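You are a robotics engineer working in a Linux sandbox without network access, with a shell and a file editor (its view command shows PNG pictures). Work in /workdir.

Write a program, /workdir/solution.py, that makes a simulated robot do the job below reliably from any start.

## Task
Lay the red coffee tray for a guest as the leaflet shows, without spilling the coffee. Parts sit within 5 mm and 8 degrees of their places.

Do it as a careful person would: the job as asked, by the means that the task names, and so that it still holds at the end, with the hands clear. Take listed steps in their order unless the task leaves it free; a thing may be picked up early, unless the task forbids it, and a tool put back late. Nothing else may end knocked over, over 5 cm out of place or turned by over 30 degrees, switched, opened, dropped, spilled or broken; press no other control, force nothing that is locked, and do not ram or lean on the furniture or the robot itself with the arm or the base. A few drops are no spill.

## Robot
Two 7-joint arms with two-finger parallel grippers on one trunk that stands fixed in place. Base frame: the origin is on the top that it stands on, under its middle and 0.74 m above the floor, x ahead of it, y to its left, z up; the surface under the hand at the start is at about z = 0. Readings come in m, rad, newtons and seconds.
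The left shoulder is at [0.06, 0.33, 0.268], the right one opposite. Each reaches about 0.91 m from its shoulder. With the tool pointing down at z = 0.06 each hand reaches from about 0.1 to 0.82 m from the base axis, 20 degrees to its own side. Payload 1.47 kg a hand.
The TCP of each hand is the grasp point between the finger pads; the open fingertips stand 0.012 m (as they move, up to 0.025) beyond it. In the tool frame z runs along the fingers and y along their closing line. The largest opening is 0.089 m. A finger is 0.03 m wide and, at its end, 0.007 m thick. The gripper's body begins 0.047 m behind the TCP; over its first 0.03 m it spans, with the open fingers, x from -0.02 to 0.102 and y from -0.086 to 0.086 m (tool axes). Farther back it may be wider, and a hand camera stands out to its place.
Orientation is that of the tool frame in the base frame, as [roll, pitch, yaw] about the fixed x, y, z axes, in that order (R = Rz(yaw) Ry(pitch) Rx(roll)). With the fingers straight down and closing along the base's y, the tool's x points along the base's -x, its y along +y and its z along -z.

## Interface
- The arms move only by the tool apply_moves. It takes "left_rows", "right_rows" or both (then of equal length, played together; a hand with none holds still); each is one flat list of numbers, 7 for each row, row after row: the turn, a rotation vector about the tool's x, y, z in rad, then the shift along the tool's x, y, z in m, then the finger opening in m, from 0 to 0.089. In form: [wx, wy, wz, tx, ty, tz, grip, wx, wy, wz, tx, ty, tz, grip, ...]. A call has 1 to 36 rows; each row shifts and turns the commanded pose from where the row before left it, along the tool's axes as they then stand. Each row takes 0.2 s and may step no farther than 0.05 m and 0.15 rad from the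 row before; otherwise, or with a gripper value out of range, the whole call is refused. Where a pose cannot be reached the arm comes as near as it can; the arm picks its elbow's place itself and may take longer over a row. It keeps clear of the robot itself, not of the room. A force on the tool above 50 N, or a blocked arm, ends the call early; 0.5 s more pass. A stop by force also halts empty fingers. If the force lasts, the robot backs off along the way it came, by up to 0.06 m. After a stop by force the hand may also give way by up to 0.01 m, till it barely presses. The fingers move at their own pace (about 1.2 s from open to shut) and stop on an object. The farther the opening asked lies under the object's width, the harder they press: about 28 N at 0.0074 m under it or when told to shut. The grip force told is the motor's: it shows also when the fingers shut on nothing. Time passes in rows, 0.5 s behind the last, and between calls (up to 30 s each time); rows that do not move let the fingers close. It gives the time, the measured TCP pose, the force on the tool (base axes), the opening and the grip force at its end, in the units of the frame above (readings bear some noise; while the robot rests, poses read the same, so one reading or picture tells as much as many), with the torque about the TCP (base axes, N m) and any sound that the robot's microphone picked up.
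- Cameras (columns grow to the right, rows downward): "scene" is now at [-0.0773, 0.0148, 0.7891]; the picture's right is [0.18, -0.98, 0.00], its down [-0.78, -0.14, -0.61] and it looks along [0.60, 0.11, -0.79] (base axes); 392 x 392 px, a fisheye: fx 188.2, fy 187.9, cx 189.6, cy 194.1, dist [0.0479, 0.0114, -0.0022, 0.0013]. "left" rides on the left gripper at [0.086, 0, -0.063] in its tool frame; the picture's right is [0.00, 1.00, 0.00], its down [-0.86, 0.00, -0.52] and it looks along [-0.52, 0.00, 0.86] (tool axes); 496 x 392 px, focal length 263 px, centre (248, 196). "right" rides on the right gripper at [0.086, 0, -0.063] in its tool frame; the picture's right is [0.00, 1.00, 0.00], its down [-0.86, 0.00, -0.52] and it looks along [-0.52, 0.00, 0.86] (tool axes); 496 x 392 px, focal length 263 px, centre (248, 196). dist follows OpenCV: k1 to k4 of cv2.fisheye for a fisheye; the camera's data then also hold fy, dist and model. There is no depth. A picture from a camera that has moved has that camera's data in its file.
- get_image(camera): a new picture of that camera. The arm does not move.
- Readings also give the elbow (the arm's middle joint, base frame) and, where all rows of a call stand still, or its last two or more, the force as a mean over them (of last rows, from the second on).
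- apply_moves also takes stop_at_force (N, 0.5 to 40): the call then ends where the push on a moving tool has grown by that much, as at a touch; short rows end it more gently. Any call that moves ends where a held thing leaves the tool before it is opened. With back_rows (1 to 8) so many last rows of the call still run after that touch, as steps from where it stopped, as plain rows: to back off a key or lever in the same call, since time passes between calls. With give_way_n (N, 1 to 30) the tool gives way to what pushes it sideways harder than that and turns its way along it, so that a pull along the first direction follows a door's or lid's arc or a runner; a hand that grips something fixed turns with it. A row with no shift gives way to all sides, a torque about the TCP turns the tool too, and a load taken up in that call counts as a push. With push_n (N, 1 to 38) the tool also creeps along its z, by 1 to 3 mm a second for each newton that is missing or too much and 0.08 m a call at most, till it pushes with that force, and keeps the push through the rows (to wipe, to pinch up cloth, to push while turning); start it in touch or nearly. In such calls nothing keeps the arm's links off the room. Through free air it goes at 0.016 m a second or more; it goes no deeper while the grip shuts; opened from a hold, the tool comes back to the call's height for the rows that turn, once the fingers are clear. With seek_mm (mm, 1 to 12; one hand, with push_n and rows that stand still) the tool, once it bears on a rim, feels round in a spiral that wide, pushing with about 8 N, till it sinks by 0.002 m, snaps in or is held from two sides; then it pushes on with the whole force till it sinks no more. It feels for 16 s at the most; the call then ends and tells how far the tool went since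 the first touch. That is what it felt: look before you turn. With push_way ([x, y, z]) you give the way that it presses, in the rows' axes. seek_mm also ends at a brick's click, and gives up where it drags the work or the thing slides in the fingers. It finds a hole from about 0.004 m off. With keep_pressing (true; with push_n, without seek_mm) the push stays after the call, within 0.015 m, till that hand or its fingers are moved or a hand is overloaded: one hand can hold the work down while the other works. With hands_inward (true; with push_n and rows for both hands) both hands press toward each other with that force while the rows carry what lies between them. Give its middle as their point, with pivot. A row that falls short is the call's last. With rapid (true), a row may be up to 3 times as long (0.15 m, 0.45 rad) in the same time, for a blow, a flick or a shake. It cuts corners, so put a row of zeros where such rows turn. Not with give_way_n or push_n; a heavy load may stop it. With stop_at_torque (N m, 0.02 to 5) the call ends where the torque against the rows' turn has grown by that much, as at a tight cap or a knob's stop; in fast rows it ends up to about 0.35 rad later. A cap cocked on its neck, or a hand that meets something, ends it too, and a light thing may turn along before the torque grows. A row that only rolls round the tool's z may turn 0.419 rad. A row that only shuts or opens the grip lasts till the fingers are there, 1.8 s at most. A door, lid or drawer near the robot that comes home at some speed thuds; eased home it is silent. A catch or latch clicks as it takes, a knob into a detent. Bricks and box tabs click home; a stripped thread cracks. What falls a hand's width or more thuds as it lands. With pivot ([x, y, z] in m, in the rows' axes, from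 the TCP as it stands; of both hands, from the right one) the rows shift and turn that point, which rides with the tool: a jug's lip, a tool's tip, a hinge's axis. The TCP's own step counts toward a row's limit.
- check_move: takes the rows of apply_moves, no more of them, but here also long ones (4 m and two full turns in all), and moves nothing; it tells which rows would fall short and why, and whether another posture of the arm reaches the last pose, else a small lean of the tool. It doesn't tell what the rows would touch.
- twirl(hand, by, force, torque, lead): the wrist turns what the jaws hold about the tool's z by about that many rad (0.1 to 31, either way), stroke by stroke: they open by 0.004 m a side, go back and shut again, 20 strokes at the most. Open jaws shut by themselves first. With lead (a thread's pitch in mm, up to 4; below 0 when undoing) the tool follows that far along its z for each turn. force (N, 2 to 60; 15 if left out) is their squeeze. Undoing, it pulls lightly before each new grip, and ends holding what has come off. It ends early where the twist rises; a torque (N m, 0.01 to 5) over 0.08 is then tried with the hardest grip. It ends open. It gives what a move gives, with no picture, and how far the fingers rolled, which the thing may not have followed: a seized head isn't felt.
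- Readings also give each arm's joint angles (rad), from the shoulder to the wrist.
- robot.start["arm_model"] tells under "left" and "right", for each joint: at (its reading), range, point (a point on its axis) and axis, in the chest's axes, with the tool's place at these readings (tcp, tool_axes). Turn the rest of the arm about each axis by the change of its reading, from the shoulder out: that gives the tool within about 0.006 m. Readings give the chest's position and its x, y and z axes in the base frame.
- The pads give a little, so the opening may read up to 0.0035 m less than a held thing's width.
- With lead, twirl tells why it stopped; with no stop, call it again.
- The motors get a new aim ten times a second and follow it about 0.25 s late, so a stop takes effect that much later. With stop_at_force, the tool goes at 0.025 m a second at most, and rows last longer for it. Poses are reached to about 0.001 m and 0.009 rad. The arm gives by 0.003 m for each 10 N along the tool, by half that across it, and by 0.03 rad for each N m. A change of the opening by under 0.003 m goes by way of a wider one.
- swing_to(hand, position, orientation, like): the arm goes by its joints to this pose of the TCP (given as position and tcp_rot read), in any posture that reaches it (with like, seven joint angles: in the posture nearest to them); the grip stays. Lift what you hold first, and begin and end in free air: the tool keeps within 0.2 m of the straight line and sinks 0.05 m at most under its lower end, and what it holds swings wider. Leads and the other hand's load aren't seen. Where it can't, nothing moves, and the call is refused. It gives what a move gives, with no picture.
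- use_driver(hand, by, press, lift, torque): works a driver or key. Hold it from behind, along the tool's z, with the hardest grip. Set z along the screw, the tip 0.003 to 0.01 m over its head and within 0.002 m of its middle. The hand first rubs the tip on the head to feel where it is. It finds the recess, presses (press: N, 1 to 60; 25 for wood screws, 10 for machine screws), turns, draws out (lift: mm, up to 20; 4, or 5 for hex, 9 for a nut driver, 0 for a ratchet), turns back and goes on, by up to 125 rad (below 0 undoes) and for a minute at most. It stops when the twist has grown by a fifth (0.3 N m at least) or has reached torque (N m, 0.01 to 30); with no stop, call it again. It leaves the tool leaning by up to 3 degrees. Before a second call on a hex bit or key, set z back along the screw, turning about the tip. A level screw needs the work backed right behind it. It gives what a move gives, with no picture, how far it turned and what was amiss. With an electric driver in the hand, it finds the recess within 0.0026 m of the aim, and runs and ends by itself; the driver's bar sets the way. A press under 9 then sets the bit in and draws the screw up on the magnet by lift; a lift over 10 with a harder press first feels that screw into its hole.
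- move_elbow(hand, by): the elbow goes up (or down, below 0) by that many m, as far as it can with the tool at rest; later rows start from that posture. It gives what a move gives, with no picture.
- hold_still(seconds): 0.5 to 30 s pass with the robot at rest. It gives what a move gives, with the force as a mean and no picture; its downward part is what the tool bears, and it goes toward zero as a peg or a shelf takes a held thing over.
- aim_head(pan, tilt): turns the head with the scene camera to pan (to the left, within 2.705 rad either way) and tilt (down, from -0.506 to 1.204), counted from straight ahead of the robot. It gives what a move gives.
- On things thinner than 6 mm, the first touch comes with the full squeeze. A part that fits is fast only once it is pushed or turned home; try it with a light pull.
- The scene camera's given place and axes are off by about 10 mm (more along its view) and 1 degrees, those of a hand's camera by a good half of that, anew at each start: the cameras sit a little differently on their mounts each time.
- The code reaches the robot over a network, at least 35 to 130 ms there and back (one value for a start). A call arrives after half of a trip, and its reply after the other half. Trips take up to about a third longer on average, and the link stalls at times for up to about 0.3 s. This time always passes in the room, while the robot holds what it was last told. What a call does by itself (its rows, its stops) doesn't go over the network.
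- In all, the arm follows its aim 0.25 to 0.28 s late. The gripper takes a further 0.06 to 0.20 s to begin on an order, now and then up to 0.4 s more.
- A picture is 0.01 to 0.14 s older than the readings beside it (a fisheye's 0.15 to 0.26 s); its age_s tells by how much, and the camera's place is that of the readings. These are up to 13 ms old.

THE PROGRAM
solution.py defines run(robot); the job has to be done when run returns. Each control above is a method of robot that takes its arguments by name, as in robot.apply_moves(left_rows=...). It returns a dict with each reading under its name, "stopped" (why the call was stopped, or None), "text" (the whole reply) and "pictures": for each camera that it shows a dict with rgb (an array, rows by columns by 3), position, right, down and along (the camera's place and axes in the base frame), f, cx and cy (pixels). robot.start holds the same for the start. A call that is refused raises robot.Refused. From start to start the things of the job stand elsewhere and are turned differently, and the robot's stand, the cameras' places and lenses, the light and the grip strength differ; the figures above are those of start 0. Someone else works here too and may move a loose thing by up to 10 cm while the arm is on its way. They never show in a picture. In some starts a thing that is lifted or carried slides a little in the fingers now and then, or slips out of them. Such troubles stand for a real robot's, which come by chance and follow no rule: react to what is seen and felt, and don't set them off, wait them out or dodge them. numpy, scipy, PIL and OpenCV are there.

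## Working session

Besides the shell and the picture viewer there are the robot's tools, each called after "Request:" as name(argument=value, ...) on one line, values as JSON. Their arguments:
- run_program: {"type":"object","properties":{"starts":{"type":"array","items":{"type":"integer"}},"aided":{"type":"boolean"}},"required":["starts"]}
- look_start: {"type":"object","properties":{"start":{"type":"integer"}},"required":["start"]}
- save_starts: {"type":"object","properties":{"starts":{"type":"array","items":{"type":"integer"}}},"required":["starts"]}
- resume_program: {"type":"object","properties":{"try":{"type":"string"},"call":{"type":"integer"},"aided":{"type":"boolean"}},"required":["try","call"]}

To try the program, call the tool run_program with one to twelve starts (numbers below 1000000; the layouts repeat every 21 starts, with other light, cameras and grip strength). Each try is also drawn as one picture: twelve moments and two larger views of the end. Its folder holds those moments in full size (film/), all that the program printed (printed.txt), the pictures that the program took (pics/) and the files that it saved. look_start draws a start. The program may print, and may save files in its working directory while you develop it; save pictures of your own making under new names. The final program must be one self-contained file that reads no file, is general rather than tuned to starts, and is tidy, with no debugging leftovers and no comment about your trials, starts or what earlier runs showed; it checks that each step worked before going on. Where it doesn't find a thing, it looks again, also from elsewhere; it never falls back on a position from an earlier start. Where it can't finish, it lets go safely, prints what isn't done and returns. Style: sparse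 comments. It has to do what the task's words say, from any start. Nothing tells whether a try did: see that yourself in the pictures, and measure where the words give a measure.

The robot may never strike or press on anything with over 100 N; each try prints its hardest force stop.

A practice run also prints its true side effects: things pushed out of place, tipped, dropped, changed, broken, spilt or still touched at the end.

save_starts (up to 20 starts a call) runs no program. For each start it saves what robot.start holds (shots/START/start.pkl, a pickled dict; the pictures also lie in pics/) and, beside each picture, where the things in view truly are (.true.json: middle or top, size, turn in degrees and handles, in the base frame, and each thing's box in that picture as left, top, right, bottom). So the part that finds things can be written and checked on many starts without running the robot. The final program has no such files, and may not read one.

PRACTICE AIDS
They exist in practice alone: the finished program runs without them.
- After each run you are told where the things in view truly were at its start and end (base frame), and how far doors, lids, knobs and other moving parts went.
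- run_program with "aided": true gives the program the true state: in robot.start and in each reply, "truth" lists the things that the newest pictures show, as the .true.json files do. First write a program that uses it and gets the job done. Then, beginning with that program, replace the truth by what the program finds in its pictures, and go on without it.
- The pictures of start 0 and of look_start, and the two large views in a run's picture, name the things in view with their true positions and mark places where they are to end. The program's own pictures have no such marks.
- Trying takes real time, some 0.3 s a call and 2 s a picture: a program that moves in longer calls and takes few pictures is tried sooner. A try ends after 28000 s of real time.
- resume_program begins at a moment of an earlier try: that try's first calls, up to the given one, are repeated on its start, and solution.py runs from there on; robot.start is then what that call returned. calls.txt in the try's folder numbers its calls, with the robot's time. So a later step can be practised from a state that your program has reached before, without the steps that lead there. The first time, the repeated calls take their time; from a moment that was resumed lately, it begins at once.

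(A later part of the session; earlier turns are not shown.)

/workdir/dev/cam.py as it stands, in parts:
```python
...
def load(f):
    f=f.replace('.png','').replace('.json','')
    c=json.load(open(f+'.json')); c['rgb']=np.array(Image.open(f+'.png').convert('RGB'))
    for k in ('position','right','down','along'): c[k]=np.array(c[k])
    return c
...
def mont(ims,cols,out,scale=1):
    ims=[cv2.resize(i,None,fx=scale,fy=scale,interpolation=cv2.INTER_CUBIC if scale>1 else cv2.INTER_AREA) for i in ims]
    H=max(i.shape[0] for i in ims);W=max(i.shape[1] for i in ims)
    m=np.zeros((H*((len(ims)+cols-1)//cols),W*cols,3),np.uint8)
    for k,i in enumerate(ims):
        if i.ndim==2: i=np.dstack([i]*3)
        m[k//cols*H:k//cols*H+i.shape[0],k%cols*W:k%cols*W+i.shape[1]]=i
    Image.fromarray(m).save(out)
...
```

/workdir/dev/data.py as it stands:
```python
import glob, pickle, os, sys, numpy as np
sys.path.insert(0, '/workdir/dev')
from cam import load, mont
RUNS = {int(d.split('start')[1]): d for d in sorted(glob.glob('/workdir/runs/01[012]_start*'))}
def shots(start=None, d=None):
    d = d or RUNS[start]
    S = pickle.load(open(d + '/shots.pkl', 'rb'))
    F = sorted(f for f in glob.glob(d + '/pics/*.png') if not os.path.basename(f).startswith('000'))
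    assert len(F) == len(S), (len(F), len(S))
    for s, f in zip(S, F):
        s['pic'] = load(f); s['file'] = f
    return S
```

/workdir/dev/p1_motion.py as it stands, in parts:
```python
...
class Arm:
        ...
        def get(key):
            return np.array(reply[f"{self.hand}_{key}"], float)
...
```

View /tmp/a.png

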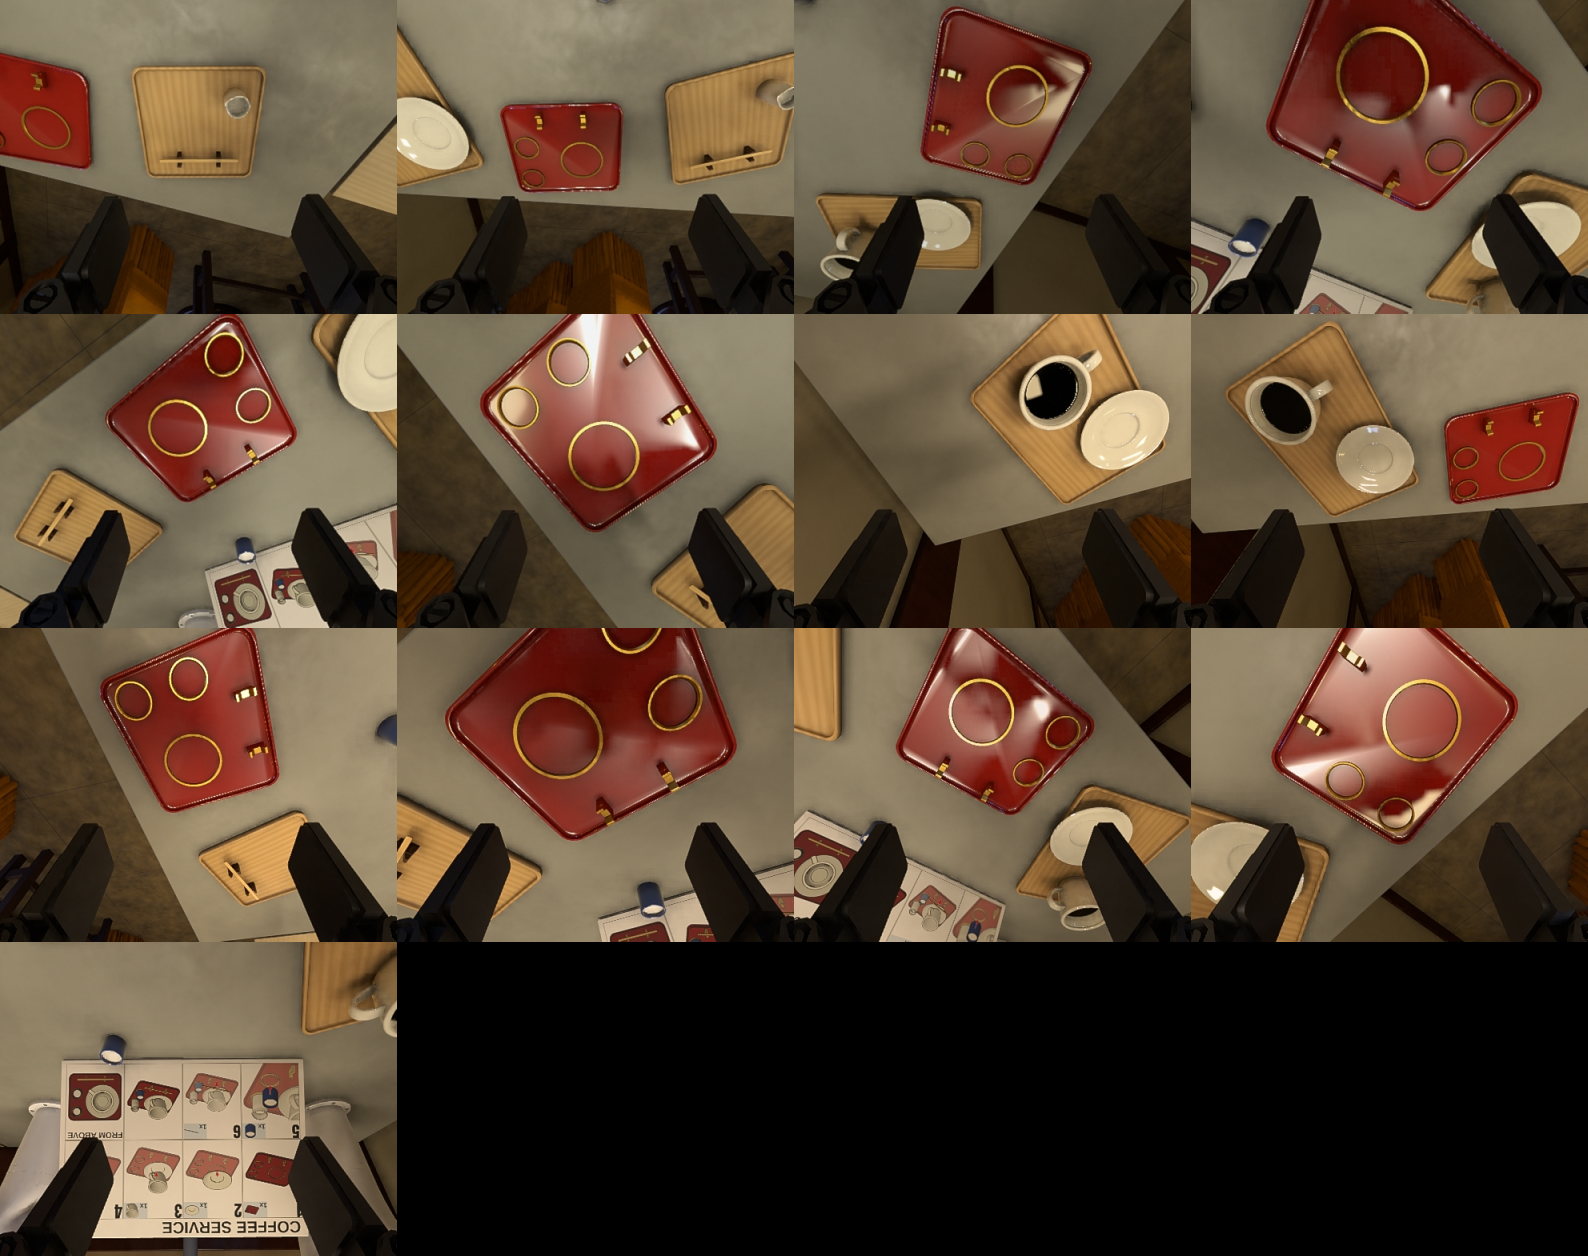

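View /workdir/runs/012_start14/film.png

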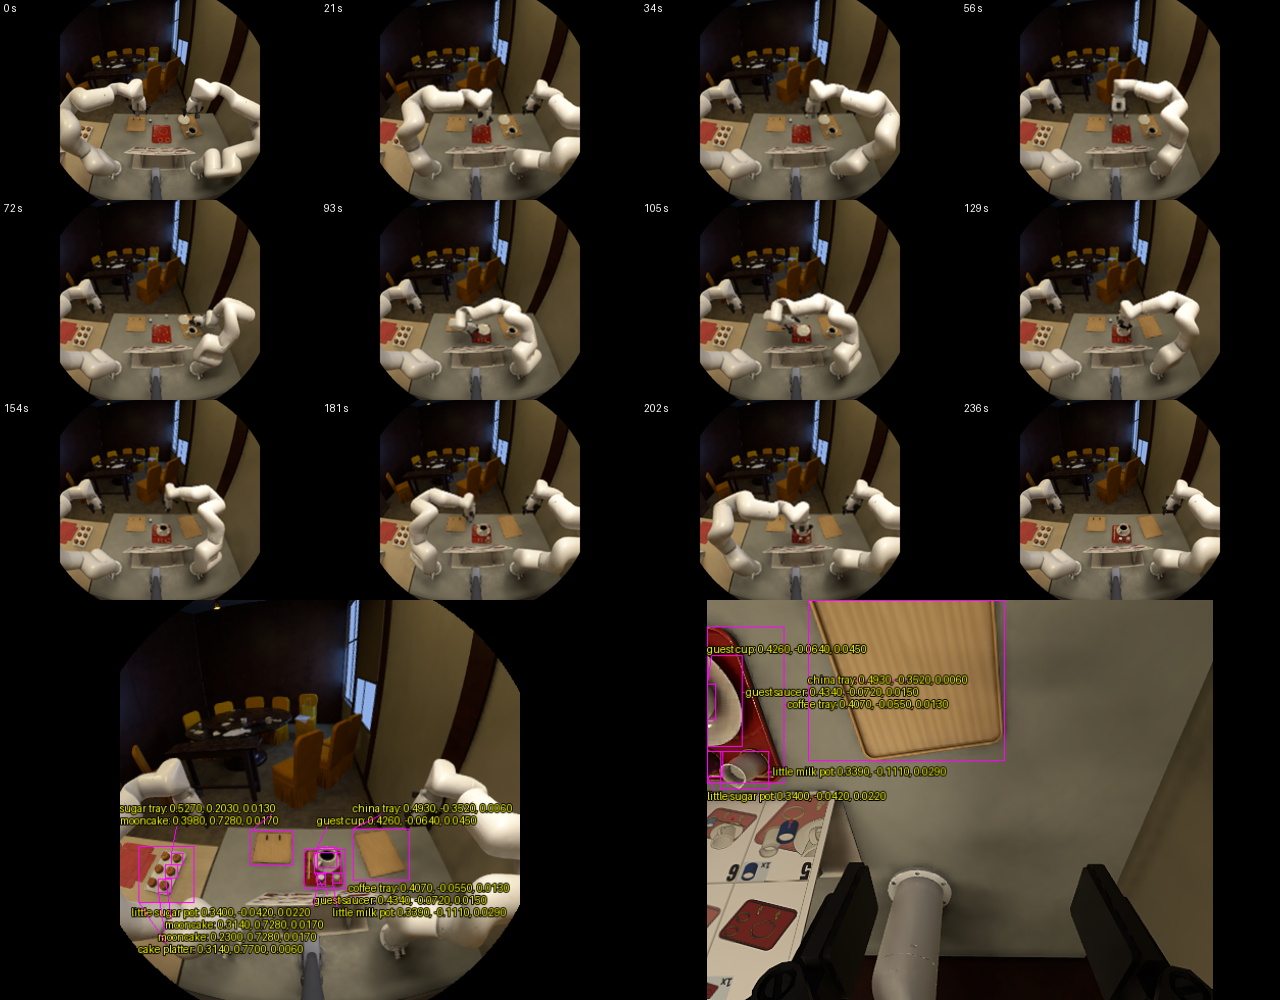

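```bash
cd /workdir; cat > /tmp/m2.py <<'E'
import sys,pickle; sys.path.insert(0,'/workdir/dev')
import data, numpy as np
for st,d in data.RUNS.items():
    S=pickle.load(open(d+'/shots.pkl','rb')); last=None
    for i,s in enumerate(S):
        t=s['truth'].get('leaflet')
        if t:
            c=np.r_[t['centre'],t['yaw']]
            if last is not None and abs(c-last)[:3].max()>0.0015: print(st,i,s['tag'],s['hand'],last,c)
            last=c
E
python3 /tmp/m2.py; grep -n "plan" runs/012_start14/log.txt runs/011_start5/log.txt; cut -c1-260 runs/012_start14/log.txt | sed -n 30,110p
```

```text
2 2 calib left [1.57e-01 7.00e-03 1.33e-01 9.00e+01] [1.59e-01 7.00e-03 1.33e-01 9.00e+01]
3 2 calib left [ 1.69e-01 -3.30e-02  1.33e-01  9.10e+01] [ 1.75e-01 -3.50e-02  1.33e-01  9.30e+01]
5 18 saucer held2 right [ 1.88e-01 -3.50e-02  1.33e-01  9.20e+01] [ 1.95e-01 -3.80e-02  1.33e-01  9.20e+01]
5 19 saucer left right [ 1.95e-01 -3.80e-02  1.33e-01  9.20e+01] [ 1.97e-01 -4.10e-02  1.33e-01  9.30e+01]
8 2 calib left [ 1.79e-01 -3.00e-02  1.33e-01  8.80e+01] [ 1.86e-01 -3.30e-02  1.33e-01  9.00e+01]
11 2 calib left [ 1.77e-01 -6.00e-03  1.33e-01  8.50e+01] [ 1.85e-01 -6.00e-03  1.33e-01  8.70e+01]
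14 2 calib left [ 1.67e-01 -2.50e-02  1.33e-01  8.90e+01] [ 1.79e-01 -3.00e-02  1.33e-01  9.20e+01]
14 18 saucer held2 right [ 1.79e-01 -3.00e-02  1.33e-01  9.20e+01] [ 1.84e-01 -1.30e-02  1.33e-01  9.30e+01]
18 2 calib left [ 1.85e-01 -4.00e-02  1.33e-01  8.90e+01] [ 1.87e-01 -4.10e-02  1.33e-01  9.00e+01]
19 2 calib left [ 1.67e-01 -5.50e-02  1.33e-01  9.30e+01] [ 1.73e-01 -5.70e-02  1.33e-01  9.40e+01]
runs/012_start14/log.txt:37:plan saucer right 63 [0.5   0.585 1.    0.037 4.189 0.077] [-0.45  0.32  0.16  2.41  1.54  0.69 -0.98]
runs/012_start14/log.txt:80:plan cup right 14 [1.021 0.902 1.    0.027 0.646 0.095] [-0.03 -0.1   0.    2.72 -0.    0.52  1.33]
runs/012_start14/log.txt:110:plan milk right 46 [0.726 1.    0.718 0.021 2.409 0.133] [ 0.37  0.64  0.    1.71 -0.    0.79  1.75]
runs/012_start14/log.txt:136:plan sugar left 1221 [ 0.953  1.     0.829  0.033 -0.367  0.126] [ 0.51  0.58  0.    1.83 -0.    0.73  0.85]
runs/012_start14/log.txt:163:plan stirrer left 4 [ 0.296  0.344  0.341  0.01  -1.623  0.065] [ 0.5   0.42 -0.24  2.18  0.09  0.35  1.81]
runs/011_start5/log.txt:37:plan saucer right 186 [ 1.029  1.     1.     0.004 -3.002  0.137] [ 0.6   0.55 -0.06  2.01 -0.86  1.09  0.93]
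runs/011_start5/log.txt:71:plan cup left 24 [1.134 1.    1.    0.052 0.908 0.095] [ 1.01  0.75  0.    1.46  0.    0.94 -0.58]
runs/011_start5/log.txt:98:plan milk right 41 [0.793 1.    0.723 0.028 0.908 0.078] [ 1.15  0.67 -0.    1.66 -0.    0.81  0.99]
runs/011_start5/log.txt:121:plan sugar left 429 [ 0.937  1.     0.829  0.049 -0.925  0.101] [ 0.5   0.58 -0.6   1.97  0.48  0.74  0.55]
runs/011_start5/log.txt:149:plan stirrer left 4 [ 0.231  0.626  0.253  0.056 -1.553  0.12 ] [ 0.5   0.59 -0.35  1.81  0.27  1.    1.58]
       picture 10 calib
  50.7 r swing<travel<run                       p[ 0.4362 -0.0896  0.1602] e[ 19.4 -42.4 -46.8] q[ 0.42  0.05  0.04  2.19  0.3   0.98 -1.98] F[ 0.   0.  -0.3] w0.0888 g0.0  
  51.4 r play<move<travel                       p[ 0.435  -0.0893  0.1482] e[-0.7 -0.1  0.5] q[ 0.42  0.06  0.04  2.21  0.3   0.95 -1.99] F[0.  0.8 0.5] w0.0888 g0.1  
       picture 11 calib
  52.3 r play<move<travel                       p[ 0.4342 -0.0898  0.1599] e[-1.5 -0.6 -0.1] q[ 0.42  0.04  0.04  2.2   0.3   0.98 -1.97] F[ 0.1 -0.2  0. ] w0.0888 g0.0  
  55.9 r swing<travel<run                       p[ 0.4301 -0.0202  0.2399] e[-5.6 69.  79.9] q[ 0.6   0.35 -0.04  1.54  0.25  1.64  0.53] F[-0.1  0.2  0.5] w0.0888 g0.0  
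       picture 12 leaflet
plan saucer right 63 [0.5   0.585 1.    0.037 4.189 0.077] [-0.45  0.32  0.16  2.41  1.54  0.69 -0.98]
  60.1 r swing<travel<lay                       p[ 0.5734 -0.3123  0.1599] e[ 143.4 -292.3  -80.1] q[ 0.05  0.22 -0.02  1.98  0.    0.95 -2.22] F[-0.6  0.2 -0.3] w0.0888 g0.0 ([0.565, -0.302, 0.015], 49.0, 0) 
  60.9 r play<move<travel                       p[ 0.5733 -0.3121  0.1418] e[ 0.1 -0.  -0.2] q[ 0.05  0.24 -0.02  2.    0.    0.9  -2.22] F[-0.5  0.   0. ] w0.0888 g0.0 ([0.565, -0.302, 0.015], 49.0, 0) 
       picture 13 saucer top
  61.8 r play<move<travel                       p[ 0.5737 -0.3132  0.1589] e[ 0.5 -1.1 -1.1] q[ 0.05  0.22 -0.02  1.98  0.    0.95 -2.22] F[ 0.7  0.3 -0.8] w0.0888 g0.0 ([0.565, -0.302, 0.015], 49.0, 0) 
  64.4 r swing<travel<lay                       p[ 0.5077 -0.3683  0.1605] e[-65.5 -56.2   0.5] q[-0.47 -0.06  0.11  2.48  1.22  0.83 -0.57] F[-0.3 -0.1  0.3] w0.0888 g0.0 ([0.565, -0.302, 0.015], 49.0, 0) 
  65.2 r play<move<travel                       p[ 0.5089 -0.3679  0.1399] e[ 1.1 -0.1  0.6] q[-0.46 -0.01  0.11  2.48  1.27  0.8  -0.64] F[0.4 0.6 0.6] w0.0888 g0.1 ([0.565, -0.302, 0.015], 49.0, 0) 
       picture 14 saucer hover
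  66.6 r play<move<lay                          p[ 0.5081 -0.3665  0.0605] e[ 0.3  1.3 -0.8] q[-0.45  0.22  0.12  2.45  1.46  0.73 -0.91] F[ 0.  -0.2 -0.2] w0.0173 g0.1 ([0.565, -0.302, 0.015], 49.0, 0) 
  67.4 r play<set_grip<lay                      p[ 0.508  -0.3663  0.0607] e[ 0.2  1.5 -0.6] q[-0.45  0.22  0.12  2.45  1.46  0.73 -0.9 ] F[-0.4  0.  -0.7] w0.0173 g0.1 ([0.565, -0.302, 0.015], 49.0, 0) 
  68.1 r play<settle<lay                        p[ 0.5078 -0.3684  0.0606] e[ 0.2  0.7 -1.1] q[-0.45  0.22  0.12  2.45  1.45  0.73 -0.9 ] F[-0.3  0.2 -0.9] w0.0173 g0.3 ([0.565, -0.302, 0.015], 49.0, 0) 
  68.9 r play<settle<lay                        p[ 0.508  -0.3683  0.0615] e[ 0.4  0.3 -0.7] q[-0.45  0.22  0.12  2.45  1.45  0.73 -0.9 ] F[0.3 0.3 0.4] w0.0173 g0.1 ([0.565, -0.302, 0.015], 49.0, 0) 
  69.7 r play<settle<lay                        p[ 0.5077 -0.367   0.0615] e[ 0.3  1.2 -0.5] q[-0.45  0.22  0.12  2.45  1.46  0.73 -0.9 ] F[ 0.3  0.2 -0.4] w0.0173 g0.1 ([0.565, -0.302, 0.015], 49.0, 0) 
  70.4 r play<settle<lay                        p[ 0.5077 -0.3683  0.0613] e[ 0.2  0.6 -0.5] q[-0.45  0.22  0.12  2.45  1.45  0.73 -0.9 ] F[-0.7  0.6  0.4] w0.0173 g0.0 ([0.565, -0.302, 0.015], 49.0, 0) 
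       picture 15 saucer near
  72.3 r play<feel<lay                          p[ 0.5073 -0.3684  0.049 ] e[-0.2  0.5 -0.8] q[-0.45  0.26  0.12  2.44  1.48  0.73 -0.94] F[-0.7 -0.6  0.2] w0.0173 g0.1 ([0.565, -0.302, 0.015], 49.0, 0) 
  73.1 r play<settle<lay                        p[ 0.5083 -0.3686  0.0502] e[ 0.5 -0.2  0.1] q[-0.45  0.26  0.12  2.44  1.48  0.73 -0.94] F[-0.3  0.1  0. ] w0.0173 g0.0 ([0.565, -0.302, 0.015], 49.0, 0) 
  73.8 r play<settle<lay                        p[ 0.5073 -0.3687  0.0489] e[-0.1 -0.9 -0.4] q[-0.45  0.26  0.12  2.44  1.48  0.73 -0.94] F[ 0.   1.1 -0.1] w0.0173 g0.0 ([0.565, -0.302, 0.015], 49.0, 0) 
  74.6 r play<settle<lay                        p[ 0.5071 -0.3675  0.049 ] e[-0.7 -0.4 -0.6] q[-0.45  0.26  0.12  2.44  1.48  0.73 -0.94] F[-0.8 -0.4 -0.1] w0.0173 g0.0 ([0.565, -0.302, 0.015], 49.0, 0) 
  75.4 r play<settle<lay                        p[ 0.5082 -0.3673  0.0489] e[-0.1  0.1 -0.9] q[-0.45  0.26  0.12  2.44  1.48  0.72 -0.94] F[-0.1 -0.2 -0.4] w0.0173 g0.1 ([0.565, -0.302, 0.015], 49.0, 0) 
  77.1 r play<feel<lay                          p[ 0.5198 -0.3554  0.0347] e[ 0.9 -0.2 -0.1] q[-0.43  0.32  0.14  2.4   1.54  0.7  -0.98] F[0.  0.  0.1] w0.0173 g0.0 ([0.565, -0.302, 0.015], 49.0, 0) 
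  78.3 r play<set_grip<lay                      p[ 0.5204 -0.3555  0.036 ] e[ 1.5 -0.3  1.2] q[-0.43  0.32  0.14  2.4   1.54  0.7  -0.99] F[-1.4  0.3  1.8] w0.0064 g27.5 ([0.566, -0.301, 0.016], 49.0, 2) 
       picture 16 saucer held0
  80.1 r play<move<lay                          p[ 0.5194 -0.3554  0.0768] e[ 0.5 -0.2 -0.5] q[-0.42  0.19  0.13  2.44  1.44  0.71 -0.83] F[-0.1 -0.1 -0.9] w0.005 g26.2 ([0.564, -0.303, 0.047], 49.0, 12) 
       picture 17 saucer held1
  88.0 r play<move<lay                          p[ 0.4246 -0.0522  0.0762] e[-0.   0.8 -1.1] q[ 0.47  0.81  0.52  1.49 -0.64  1.76 -1.78] F[-0.2  0.  -1.6] w0.005 g26.7 ([0.411, -0.119, 0.046], -102.0, 12) 
  90.8 r play<move<lay                          p[ 0.4108 -0.0072  0.0759] e[ 0.2  0.9 -1.4] q[ 0.55  0.73  0.6   1.68 -0.89  1.63 -1.98] F[-0.3 -0.2 -1.5] w0.005 g26.1 ([0.434, -0.071, 0.046], -71.0, 12) 
       picture 18 saucer held2
  91.8 r play<move<lay                          p[ 0.4102 -0.0083  0.0638] e[-0.4 -0.2 -2.2] q[ 0.56  0.74  0.59  1.69 -0.9   1.61 -1.97] F[-0.6 -0.9 -0.5] w0.005 g26.7 ([0.433, -0.073, 0.033], -71.0, 12) 
  92.6 r play<settle<lay                        p[ 0.4116 -0.0085  0.0666] e[ 0.4 -0.6 -1.3] q[ 0.56  0.74  0.59  1.69 -0.9   1.61 -1.97] F[-0.3 -0.1 -1.7] w0.005 g26.1 ([0.434, -0.073, 0.036], -71.0, 12) 
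  93.3 r play<settle<lay                        p[ 0.4116 -0.0085  0.0671] e[ 0.9 -0.9 -0.5] q[ 0.56  0.74  0.59  1.69 -0.9   1.61 -1.97] F[ 0.   0.2 -1.8] w0.005 g26.6 ([0.434, -0.073, 0.037], -71.0, 12) 
  94.1 r play<settle<lay                        p[ 0.4105 -0.0087  0.0666] e[ 0.3 -1.4 -0.3] q[ 0.56  0.74  0.59  1.69 -0.89  1.61 -1.97] F[ 0.3  0.2 -0.8] w0.005 g26.6 ([0.433, -0.073, 0.036], -71.0, 12) 
  94.9 r play<settle<lay                        p[ 0.4115 -0.0076  0.0664] e[ 1.  -0.8 -0.1] q[ 0.56  0.74  0.59  1.68 -0.9   1.61 -1.97] F[ 0.6  0.3 -1.6] w0.005 g26.1 ([0.434, -0.072, 0.036], -71.0, 12) 
  97.7 r play<feel<lay                          p[ 0.4104 -0.0055  0.0385] e[-0.1  1.3  2. ] q[ 0.59  0.81  0.56  1.67 -0.92  1.6  -1.94] F[-0.4  1.5  4.5] w0.006 g26.8 ([0.434, -0.072, 0.017], -71.0, 4) 
  99.7 r play<set_grip<lay                      p[ 0.4104 -0.0058  0.0393] e[-0.1  1.   2.8] q[ 0.59  0.81  0.56  1.66 -0.92  1.61 -1.95] F[ 0.7 -0.5 -0.3] w0.018 g0.1 ([0.434, -0.072, 0.016], -70.0, 2) 
 101.4 r play<move<lay                          p[0.4059 0.0081 0.0498] e[ 0.7 -0.3 -1.7] q[ 0.6   0.8   0.58  1.63 -0.91  1.62 -1.96] F[ 0.5 -0.4 -0.5] w0.018 g0.0 ([0.434, -0.072, 0.016], -70.0, 2) 
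 102.4 r play<move<lay                          p[0.4055 0.0081 0.0619] e[ 0.3 -0.3 -1.6] q[ 0.6   0.78  0.58  1.63 -0.89  1.64 -1.97] F[ 1.1 -0.1 -0.2] w0.018 g0.2 ([0.434, -0.072, 0.016], -70.0, 2) 
       picture 19 saucer left
 104.2 r play<move<lay                          p[0.4049 0.0072 0.1223] e[-0.3 -1.2 -1.2] q[ 0.58  0.67  0.61  1.63 -0.85  1.71 -2.04] F[-0.3  0.3  0.5] w0.0888 g0.1 ([0.434, -0.072, 0.016], -70.0, 2) 
 105.2 r play<move<travel                       p[0.4058 0.0079 0.1582] e[ 0.6 -0.5 -1.8] q[ 0.58  0.62  0.62  1.6  -0.82  1.76 -2.08] F[0.2 0.3 0.4] w0.0888 g0.1 ([0.434, -0.072, 0.016], -70.0, 2) 
 107.1 r swing<travel<lay                       p[ 0.4376 -0.0861  0.1605] e[ 32.4 -94.5   0.5] q[ 0.49  0.02  0.08  2.23  0.    0.9  -1.22] F[0.3 0.7 0.3] w0.0888 g0.1 ([0.434, -0.072, 0.016], -70.0, 2) 
 107.9 r play<move<travel                       p[ 0.4386 -0.0854  0.1425] e[1.  0.7 0.5] q[ 0.49  0.05  0.08  2.25 -0.    0.85 -1.22] F[-0.2  0.4  0. ] w0.0888 g0.1 ([0.434, -0.072, 0.016], -70.0, 2) 
       picture 20 saucer check
plan cup right 14 [1.021 0.902 1.    0.027 0.646 0.095] [-0.03 -0.1   0.    2.72 -0.    0.52  1.33]
 108.9 r play<move<travel                       p[ 0.4379 -0.0871  0.1606] e[ 0.3 -1.   0.6] q[ 0.49  0.02  0.08  2.23  0.    0.9  -1.23] F[-0.2  0.4  0.2] w0.0888 g0.0 ([0.393, -0.329, 0.039], 102.0, 0) 
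 112.5 r swing<travel<lay                       p[ 0.3954 -0.3417  0.1604] e[ -42.2 -255.6    0.4] q[-0.05 -0.37  0.01  2.61  0.01  0.9   1.32] F[ 0.8 -0.3  0. ] w0.0888 g0.0 ([0.393, -0.329, 0.039], 102.0, 0) 
 113.3 r play<move<travel                       p[ 0.3955 -0.3417  0.1495] e[-0.1 -0.5  0. ] q[-0.05 -0.34  0.01  2.63  0.01  0.86  1.32] F[-0.7 -0.5 -0.4] w0.0888 g0.0 ([0.393, -0.329, 0.039], 102.0, 0) 
       picture 21 cup hover
 114.3 r play<move<lay                          p[ 0.3951 -0.344   0.1003] e[-0.5 -2.8  0.8] q[-0.05 -0.23  0.01  2.69  0.01  0.68  1.31] F[-0.1 -0.2  0.3] w0.0888 g0.0 ([0.393, -0.329, 0.039], 102.0, 0) 
 115.1 r play<set_grip<lay                      p[ 0.3948 -0.3437  0.1004] e[-0.8 -2.5  0.9] q[-0.05 -0.23  0.01  2.7   0.01  0.68  1.31] F[-0.1  0.7 -0.2] w0.0888 g0.1 ([0.393, -0.329, 0.039], 102.0, 0) 
 115.8 r play<settle<lay                        p[ 0.3959 -0.3406  0.0992] e[-0.3 -1.4  0.4] q[-0.05 -0.22  0.02  2.69  0.01  0.68  1.32] F[ 0.8 -0.3 -0.3] w0.0888 g0.1 ([0.393, -0.329, 0.039], 102.0, 0) 
 116.6 r play<settle<lay                        p[ 0.3959 -0.3407  0.0994] e[-0.1 -1.   0.4] q[-0.05 -0.22  0.02  2.69  0.01  0.68  1.32] F[ 0.1 -0.1  0. ] w0.0888 g0.2 ([0.393, -0.329, 0.039], 102.0, 0) 
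 117.4 r play<settle<lay                        p[ 0.3949 -0.3412  0.0993] e[-0.9 -1.   0.2] q[-0.05 -0.23  0.02  2.7   0.01  0.68  1.32] F[ 0.  -0.4  0.4] w0.0888 g0.0 ([0.393, -0.329, 0.039], 102.0, 0) 
 118.2 r play<settle<lay                        p[ 0.3956 -0.341   0.0991] e[-0.7 -0.8 -0.2] q[-0.05 -0.22  0.02  2.69  0.01  0.68  1.32] F[0.9 0.3 0. ] w0.0888 g0.1 ([0.393, -0.329, 0.039], 102.0, 0) 
       picture 22 cup near
 120.8 r play<feel<lay                          p[ 0.3959 -0.3406  0.0597] e[-0.4 -0.4  0.4] q[-0.05 -0.1   0.02  2.72  0.01  0.52  1.32] F[-1.2  0.1 -0.1] w0.0888 g0.1 ([0.393, -0.329, 0.039], 102.0, 0) 
 122.7 r play<set_grip<lay                      p[ 0.3961 -0.3407  0.0601] e[-0.2 -0.5  0.8] q[-0.05 -0.1   0.02  2.72  0.01  0.53  1.32] F[-0.6 -0.2 -0.5] w0.0828 g27.4 ([0.394, -0.329, 0.039], 102.0, 0) 
       picture 23 cup held0
 124.3 r play<move<lay                          p[ 0.3968 -0.3408  0.0959] e[ 0.5 -0.6  0.9] q[-0.05 -0.21  0.02  2.69  0.01  0.66  1.32] F[ 0.4  0.3 -2.5] w0.0828 g26.8 ([0.394, -0.329, 0.075], 102.0, 0) 
       picture 24 cup held1
 128.9 r play<move<lay                          p[ 0.4341 -0.0707  0.0956] e[0.  0.6 0.6] q[ 0.27  0.16  0.33  2.28 -0.08  0.72  1.38] F[-1.1 -0.1 -3.3] w0.0828 g27.2 ([0.425, -0.063, 0.075], 139.0, 0) 
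       picture 25 cup held2
 130.2 r play<move<lay                          p[ 0.4347 -0.0712  0.0749] e[0.6 0.1 0.3] q[ 0.28  0.21  0.32  2.29 -0.1   0.66  1.39] F[ 0.8  0.2 -3. ] w0.0828 g26.8 ([0.426, -0.063, 0.054], 139.0, 0) 
 130.9 r play<settle<lay                        p[ 0.4335 -0.0714  0.0751] e[-0.1  0.1  0.7] q[ 0.28  0.2   0.32  2.29 -0.1   0.66  1.4 ] F[-0.3  1.5 -2.7] w0.0828 g27.3 ([0.425, -0.064, 0.054], 139.0, 0) 
 131.7 r play<settle<lay                        p[ 0.4347 -0.0705  0.0739] e[ 0.6  1.  -0.1] q[ 0.28  0.21  0.32  2.29 -0.1   0.66  1.4 ] F[ 0.2 -0.4 -3.1] w0.0828 g27.6 ([0.426, -0.063, 0.053], 139.0, 0) 
 132.5 r play<settle<lay                        p[ 0.4336 -0.0715  0.0751] e[-0.   0.7  0.6] q[ 0.28  0.2   0.32  2.29 -0.1   0.66  1.4 ] F[-0.3  0.5 -3.8] w0.0828 g27.5 ([0.425, -0.064, 0.054], 139.0, 0) 
 133.3 r play<settle<lay                        p[ 0.4336 -0.0715  0.075 ] e[-0.4  0.6  0.9] q[ 0.28  0.2   0.32  2.29 -0.1   0.66  1.4 ] F[ 0.3  0.  -2.6] w0.0828 g27.5 ([0.425, -0.064, 0.054], 139.0, 0) 
 135.5 r play<feel<lay                          p[ 0.434  -0.0721  0.066 ] e[-0.   0.   9.9] q[ 0.28  0.22  0.32  2.3  -0.11  0.64  1.4 ] F[ 0.3  0.6 -3.4] w0.0828 g27.0 ([0.425, -0.064, 0.045], 139.0, 1) stopped in row 9 (right hand): the force on the tool ch
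 136.5 r play<set_grip<lay                      p[ 0.4343 -0.0721  0.0663] e[0.3 0.  0.3] q[ 0.28  0.22  0.32  2.3  -0.11  0.64  1.4 ] F[ 1.  -0.3  0. ] w0.0884 g0.1 ([0.426, -0.064, 0.045], 139.0, 0) 
 138.6 r play<move<lay                          p[ 0.4347 -0.0726  0.1072] e[ 0.7 -0.5  1.2] q[ 0.27  0.13  0.33  2.27 -0.06  0.75  1.36] F[ 0.7 -0.1  0.4] w0.0884 g0.0 ([0.426, -0.064, 0.045], 139.0, 0) 
       picture 26 cup left
 139.9 r play<move<lay                          p[ 0.4331 -0.0701  0.166 ] e[-0.9  2.   0. ] q[ 0.27  0.02  0.34  2.2  -0.01  0.92  1.33] F[ 0.3 -0.3 -0.5] w0.0884 g0.0 ([0.426, -0.064, 0.045], 139.0, 0) 
       picture 27 cup check
plan milk right 46 [0.726 1.    0.718 0.021 2.409 0.133] [ 0.37  0.64  0.    1.71 -0.    0.79  1.75]
```

```bash
cd /workdir; for s in 011_start2 011_start3 011_start8 012_start11 012_start14 012_start19 011_start1 011_start4 012_start9; do echo $s; python3 - <<E
import pickle,glob
st=$(echo $s | sed 's/.*start//')
try:
    s=pickle.load(open(f'shots/{st}/start.pkl','rb')); print('  start L',s['left_joint angles'],s['left_position'],'R',s['right_joint angles'],s['right_position'])
except Exception as e: print(e)
E
cut -c1-200 runs/$s/log.txt | head -7 | grep -v picture; done
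```

```text
011_start2
  start L [0.997, -0.436, -0.356, 2.19, -0.152, 1.367, -2.44] [0.3657, 0.1397, 0.3128] R [0.412, 0.532, -0.555, 1.431, 0.284, 1.257, 2.974] [0.6651, -0.3302, 0.216]
   2.1 l swing<travel<run                       p[0.4006 0.3295 0.2702] e[ 34.9 189.8 -42.6] q[ 0.5  -0.52 -0.42  2.36 -0.21  1.26 -2.59] F[0.1 0.6 0.1] w0.0887 g0.0  
   3.4 l swing<travel<run                       p[0.4199 0.1172 0.2694] e[  19.9 -212.8   -0.6] q[ 0.54 -0.19 -0.    2.13 -0.01  1.21 -2.5 ] F[-0.6 -1.   0.2] w0.0887 g0.1  
   7.8 r swing<travel<park                      p[ 0.4001 -0.4196  0.2999] e[-265.   -89.4   83.9] q[-0.26 -0.43 -0.    2.25  0.    1.32 -0.26] F[ 0.3 -0.2  0.8] w0.0888 g0.2  
  14.9 l swing<travel<run                       p[0.5271 0.0803 0.2067] e[107.1 -39.7 -63.3] q[ 0.5   0.22 -0.01  1.83  0.    1.09  2.48] F[-0.2  0.5  0.6] w0.0887 g0.0  
011_start3
  start L [0.78, -0.291, -0.134, 2.149, -0.04, 1.281, -2.48] [0.3787, 0.0996, 0.2934] R [1.295, -0.546, -1.021, 2.213, -0.482, 1.271, -2.642] [0.4571, -0.2946, 0.2505]
   1.9 l swing<travel<run                       p[0.4006 0.3293 0.2699] e[ 21.9 229.7 -23.5] q[ 0.5  -0.51 -0.41  2.36 -0.21  1.27 -2.6 ] F[ 0.1  0.7 -0.2] w0.0888 g0.2  
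   3.2 l swing<travel<run                       p[0.4198 0.1183 0.2698] e[  19.8 -211.7   -0.2] q[ 0.54 -0.2  -0.    2.13 -0.01  1.21 -2.5 ] F[-0.3  0.6  0.5] w0.0888 g0.0  
   6.8 r swing<travel<park                      p[ 0.4001 -0.4199  0.3   ] e[ -57.  -125.3   49.5] q[-0.26 -0.44 -0.    2.25 -0.    1.32 -0.26] F[ 0.9 -0.6 -0.9] w0.0891 g0.0  
  13.9 l swing<travel<run                       p[ 0.4952 -0.0596  0.207 ] e[  75.2 -179.6  -63. ] q[ 0.76  0.4  -0.04  1.57  0.02  1.17  2.47] F[-1.1 -0.6 -0.1] w0.0888 g0.1  
011_start8
  start L [0.688, -0.281, -0.255, 2.112, -0.072, 1.302, -2.681] [0.4282, 0.1757, 0.3006] R [1.445, -0.401, -0.895, 2.164, -0.328, 1.253, -2.447] [0.4319, -0.1663, 0.2667]
   1.0 l swing<travel<run                       p[0.3995 0.3302 0.2695] e[-28.7 154.5 -31.1] q[ 0.5  -0.52 -0.41  2.37 -0.21  1.26 -2.59] F[-0.1  0.3 -0.1] w0.0887 g0.1  
   2.5 l swing<travel<run                       p[0.4198 0.1196 0.2699] e[  19.8 -210.4   -0.1] q[ 0.53 -0.2   0.    2.13  0.    1.21 -2.51] F[ 0.3 -1.2  0.5] w0.0887 g0.2  
   5.7 r swing<travel<park                      p[ 0.3998 -0.4201  0.3001] e[ -32.1 -253.8   33.4] q[-0.26 -0.43  0.    2.25  0.    1.32 -0.26] F[0.5 0.  0.9] w0.0886 g0.0  
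  12.1 l swing<travel<run                       p[0.4876 0.014  0.2072] e[  67.6 -106.   -62.8] q[ 0.68  0.22 -0.05  1.82  0.01  1.1   2.48] F[-0.4  1.1  0.1] w0.0887 g0.1  
012_start11
  start L [0.489, -0.077, 0.03, 2.075, 0.002, 1.143, -2.623] [0.4505, 0.1064, 0.2462] R [1.302, -0.716, -0.747, 2.192, -0.463, 1.522, -2.424] [0.3919, -0.2464, 0.3202]
   1.4 l swing<travel<run                       p[0.3997 0.3302 0.2701] e[-50.8 223.8  23.9] q[ 0.5  -0.52 -0.41  2.36 -0.21  1.26 -2.6 ] F[-0.2 -0.8  0.4] w0.0888 g0.0  
   3.0 l swing<travel<run                       p[0.42   0.1195 0.2699] e[  20.  -210.5   -0.1] q[ 0.52 -0.2   0.01  2.13  0.    1.21 -2.51] F[-1.2 -0.7 -0.9] w0.0888 g0.0  
   6.4 r swing<travel<park                      p[ 0.3999 -0.4202  0.2993] e[   8.  -173.8  -20.9] q[-0.26 -0.44  0.    2.26  0.    1.32 -0.26] F[-0.5 -0.3 -0.8] w0.0889 g0.0  
  12.8 l swing<travel<run                       p[ 0.5217 -0.0236  0.2071] e[ 101.7 -143.6  -62.9] q[ 0.68  0.39 -0.03  1.59  0.01  1.16  2.48] F[ 0.  -0.5 -0.2] w0.0888 g0.0  
012_start14
  start L [0.709, -0.126, -0.204, 2.079, -0.028, 1.185, -2.627] [0.4465, 0.1223, 0.2613] R [1.285, -0.763, -0.756, 2.26, -0.496, 1.497, -2.416] [0.3857, -0.2556, 0.3027]
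   1.9 l swing<travel<run                       p[0.401  0.3284 0.2698] e[-45.5 206.1   8.5] q[ 0.5  -0.51 -0.41  2.36 -0.21  1.27 -2.6 ] F[ 0.2  0.8 -0.2] w0.0886 g0.0  
   4.0 l swing<travel<run                       p[0.4204 0.1218 0.2703] e[  20.4 -208.2    0.3] q[ 0.54 -0.2  -0.01  2.13  0.    1.21 -2.52] F[ 1.  -0.4  0. ] w0.0886 g0.2  
   7.3 r swing<travel<park                      p[ 0.3997 -0.4199  0.2997] e[  14.  -164.3   -3. ] q[-0.26 -0.44  0.    2.26  0.    1.32 -0.26] F[ 0.1 -0.3 -0.1] w0.0888 g0.1  
  14.4 l swing<travel<run                       p[ 0.4062 -0.042   0.2073] e[ -13.8 -162.   -62.7] q[ 0.83  0.14 -0.    1.93 -0.    1.07  2.48] F[-0.5 -0.8  0.1] w0.0886 g0.0  
012_start19
  start L [0.616, -0.49, -0.288, 2.215, -0.136, 1.4, -2.758] [0.3918, 0.2462, 0.3209] R [1.454, -0.347, -0.901, 2.142, -0.286, 1.234, -2.463] [0.4363, -0.1545, 0.2649]
   1.7 l swing<travel<run                       p[0.3997 0.3291 0.2699] e[  7.9  82.9 -51. ] q[ 0.5  -0.52 -0.41  2.36 -0.21  1.27 -2.59] F[-0.4  0.1  0.8] w0.0889 g0.1  
   3.0 l swing<travel<run                       p[0.42   0.1176 0.2698] e[  20.  -212.4   -0.2] q[ 0.53 -0.2   0.    2.13 -0.    1.21 -2.5 ] F[ 0.3 -0.3  1. ] w0.0889 g0.0  
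   6.3 r swing<travel<park                      p[ 0.3996 -0.4203  0.3001] e[ -36.7 -265.8   35.2] q[-0.26 -0.44  0.    2.26  0.    1.32 -0.26] F[-0.5  0.8  0.7] w0.0888 g0.1  
  12.6 l swing<travel<run                       p[0.4272 0.0142 0.2064] e[   7.2 -105.8  -63.6] q[ 0.57  0.07  0.14  2.02 -0.01  1.05  2.5 ] F[ 0.1 -0.5  0.1] w0.0889 g0.0  
011_start1
  start L [0.476, 0.04, 0.11, 2.033, -0.005, 1.07, -2.552] [0.4581, 0.0662, 0.2156] R [-1.056, -0.363, 0.771, 2.091, 0.258, 1.325, 2.759] [0.4609, -0.393, 0.2976]
   1.6 l swing<travel<run                       p[0.3993 0.3307 0.2699] e[-58.8 264.5  54.3] q[ 0.5  -0.52 -0.42  2.36 -0.21  1.27 -2.59] F[-0.4  0.1 -0.2] w0.0887 g0.0  
   3.7 l swing<travel<run                       p[0.4207 0.1212 0.2699] e[  20.7 -208.8   -0.1] q[ 0.54 -0.2  -0.01  2.13 -0.    1.21 -2.51] F[0.5 0.5 0.4] w0.0887 g0.1  
   8.0 r swing<travel<park                      p[ 0.3999 -0.4197  0.3001] e[-61.  -26.7   2.5] q[-0.27 -0.44  0.01  2.25  0.    1.32 -0.26] F[ 0.1 -0.4 -0.1] w0.0889 g0.1  
  15.1 l swing<travel<run                       p[ 0.45   -0.0752  0.2073] e[  30.  -195.2  -62.7] q[ 0.82  0.33 -0.02  1.68  0.    1.14  2.48] F[-0.4  0.7  0.2] w0.0887 g0.1  
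011_start4
  start L [0.661, -0.353, -0.279, 2.253, -0.101, 1.23, -2.71] [0.4153, 0.2042, 0.2719] R [0.932, -0.169, -0.429, 2.093, -0.075, 1.206, -2.606] [0.443, -0.1337, 0.2677]
   1.1 l swing<travel<run                       p[0.3999 0.3307 0.2702] e[-15.4 126.5  -1.7] q[ 0.5  -0.52 -0.42  2.36 -0.21  1.27 -2.59] F[-0.1  0.4  0.2] w0.0889 g0.0  
   2.6 l swing<travel<run                       p[0.4198 0.1193 0.2702] e[  19.8 -210.7    0.2] q[ 0.52 -0.2   0.01  2.13  0.    1.22 -2.51] F[-0.7  0.3  0. ] w0.0889 g0.0  
   6.1 r swing<travel<park                      p[ 0.4002 -0.4198  0.3   ] e[ -42.8 -286.1   32.3] q[-0.26 -0.44  0.    2.26  0.    1.32 -0.26] F[-0.4 -0.1 -0.6] w0.0886 g0.1  
  12.5 l swing<travel<run                       p[0.4514 0.0137 0.2071] e[  31.4 -106.3  -62.9] q[ 0.69  0.13 -0.01  1.94  0.    1.07  2.48] F[ 0.7  0.2 -0.4] w0.0889 g0.1  
012_start9
  start L [1.056, -0.382, -0.391, 2.169, -0.147, 1.332, -2.416] [0.3725, 0.1208, 0.304] R [1.326, -0.689, -0.784, 2.225, -0.469, 1.457, -2.414] [0.3979, -0.2363, 0.3012]
   1.4 l swing<travel<run                       p[0.3994 0.331  0.2703] e[ 26.9 210.2 -33.7] q[ 0.5  -0.52 -0.42  2.36 -0.21  1.27 -2.59] F[-0.2  0.8 -0.1] w0.0888 g0.1  
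   3.6 l swing<travel<run                       p[0.4205 0.1208 0.2705] e[  20.5 -209.2    0.5] q[ 0.52 -0.2   0.    2.13 -0.    1.21 -2.51] F[ 0.   0.  -1.1] w0.0888 g0.1  
   6.9 r swing<travel<park                      p[ 0.3997 -0.4202  0.2999] e[   1.8 -183.9   -1.3] q[-0.27 -0.43  0.01  2.25  0.    1.33 -0.26] F[ 0.3 -0.1  1.1] w0.0889 g0.1  
  14.1 l swing<travel<run                       p[ 0.472  -0.0772  0.207 ] e[  52.  -197.2  -63. ] q[ 0.79  0.39 -0.01  1.59  0.    1.16  2.48] F[-0.3 -0.4  0.3] w0.0888 g0.0  
```

```bash
cd /workdir; ls runs/012_start14/film; python3 - <<'E'
import pickle,numpy as np
s=pickle.load(open('shots/0/start.pkl','rb'))
np.set_printoptions(precision=3,suppress=True)
for h in ('left','right'):
    m=s['arm_model'][h]
    print(h); print(np.array(m['at'])); print(np.array(m['range']).T); print(np.array(m['point'])); print(np.array(m['axis']))
print(s.keys())
E
```

```text
00_0s.png
01_21s.png
02_34s.png
03_56s.png
04_72s.png
05_93s.png
06_105s.png
07_129s.png
08_154s.png
09_181s.png
10_202s.png
11_236s.png
left
[ 0.627 -0.463 -0.284  2.193 -0.127  1.397 -2.749]
[[-3.054 -2.025 -3.054 -0.052 -3.054 -1.658 -3.054]
 [ 3.054  2.059  3.054  3.159  3.054  3.107  3.054]]
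[[ 0.06   0.33   0.   ]
 [ 0.06   0.33   0.   ]
 [-0.046  0.407  0.262]
 [-0.001  0.392  0.285]
 [ 0.327  0.267  0.301]
 [ 0.327  0.267  0.301]
 [ 0.397  0.238  0.204]]
[[ 0.     0.    -1.   ]
 [ 0.586  0.81   0.   ]
 [ 0.362 -0.262 -0.895]
 [ 0.36   0.925 -0.125]
 [-0.91   0.377  0.173]
 [ 0.383  0.924  0.   ]
 [ 0.    -0.     1.   ]]
right
[ 1.453 -0.337 -0.88   2.069 -0.268  1.302 -2.467]
[[-3.054 -2.025 -3.054 -0.052 -3.054 -1.658 -3.054]
 [ 3.054  2.059  3.054  3.159  3.054  3.107  3.054]]
[[ 0.06  -0.33   0.   ]
 [ 0.06  -0.33   0.   ]
 [ 0.049 -0.426  0.277]
 [ 0.092 -0.4    0.288]
 [ 0.379 -0.197  0.269]
 [ 0.379 -0.197  0.269]
 [ 0.438 -0.149  0.172]]
[[ 0.     0.     1.   ]
 [-0.993  0.117  0.   ]
 [-0.039 -0.329  0.944]
 [-0.548  0.797  0.255]
 [ 0.753  0.602 -0.265]
 [-0.625  0.781  0.   ]
 [-0.     0.    -1.   ]]
dict_keys(['stopped', 'text', 't', 'left_position', 'left_tcp_rot', 'left_wrist_force', 'left_torque', 'left_width', 'left_grasp_force', 'left_joint angles', 'left_elbow', 'right_position', 'right_tcp_rot', 'right_wrist_force', 'right_torque', 'right_width', 'right_grasp_force', 'right_joint angles', 'right_elbow', 'chest position', 'chest axes', 'head pan, tilt', 'pictures', 'arm_model'])
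```

```bash
cd /workdir; python3 - <<'E'
import sys; sys.path.insert(0,'dev')
import cam, numpy as np
from PIL import Image
f=['runs/012_start14/film/00_0s.png','runs/012_start14/film/01_21s.png','runs/012_start14/film/05_93s.png','runs/011_start5/film/05_93s.png']
import glob
f[3]=sorted(glob.glob('runs/011_start5/film/*'))[5]
print(f)
cam.mont([np.array(Image.open(x).convert('RGB')) for x in f],2,'/tmp/a.png',2)
E
cat runs/012_start14/calls.txt | head -12; grep -n "blocked" -B3 -A3 runs/011_start5/log.txt | cut -c1-330
```

```text
['runs/012_start14/film/00_0s.png', 'runs/012_start14/film/01_21s.png', 'runs/012_start14/film/05_93s.png', 'runs/011_start5/film/05_87s.png']
1 1.9 s swing_to
2 2.0 s get_image
3 4.0 s swing_to
4 4.1 s get_image
5 7.3 s swing_to
6 14.4 s swing_to
7 14.4 s get_image
8 16.6 s swing_to
9 17.6 s apply_moves
10 17.6 s get_image
11 18.6 s apply_moves
12 20.8 s swing_to
53-       picture 16 saucer held0
54-  76.5 r play<move<lay                          p[ 0.5204 -0.2219  0.1364] e[ 0.5  0.1 -0.9] q[ 0.6   0.33 -0.04  2.02 -0.8   1.25  0.78] F[ 0.2  0.4 -1. ] w0.005 g23.3 ([0.536, -0.288, 0.106], -167.0, 12) 
55-       picture 17 saucer held1
56:  81.6 r play<move<lay                          p[ 0.5203 -0.1342  0.1508] e[-10.5 -86.1  13.5] q[ 0.44  1.   -0.14  0.82  0.13  2.14  1.61] F[-0.5 -0.7 -1.7] w0.005 g23.4 ([0.456, -0.155, 0.12], 107.0, 13) stopped in row 19 (right hand): the arm was blocked (upper arm on something outside); the commanded pose is now the meas
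57-       picture 18 saucer held2
58-  85.8 r play<move<lay                          p[ 0.5305 -0.0479  0.0642] e[-0.3  0.2 -0.8] q[ 0.42  0.61 -0.18  1.83  1.05  1.16  2.35] F[-0.1 -0.3 -1.1] w0.005 g23.7 ([0.505, 0.016, 0.034], 21.0, 12) 
59-  86.6 r play<settle<lay                        p[ 0.5315 -0.0476  0.0652] e[ 0.2  0.6 -0.4] q[ 0.42  0.61 -0.18  1.83  1.05  1.16  2.36] F[ 0.8 -1.2 -0.9] w0.005 g23.4 ([0.507, 0.016, 0.035], 21.0, 12) 
```

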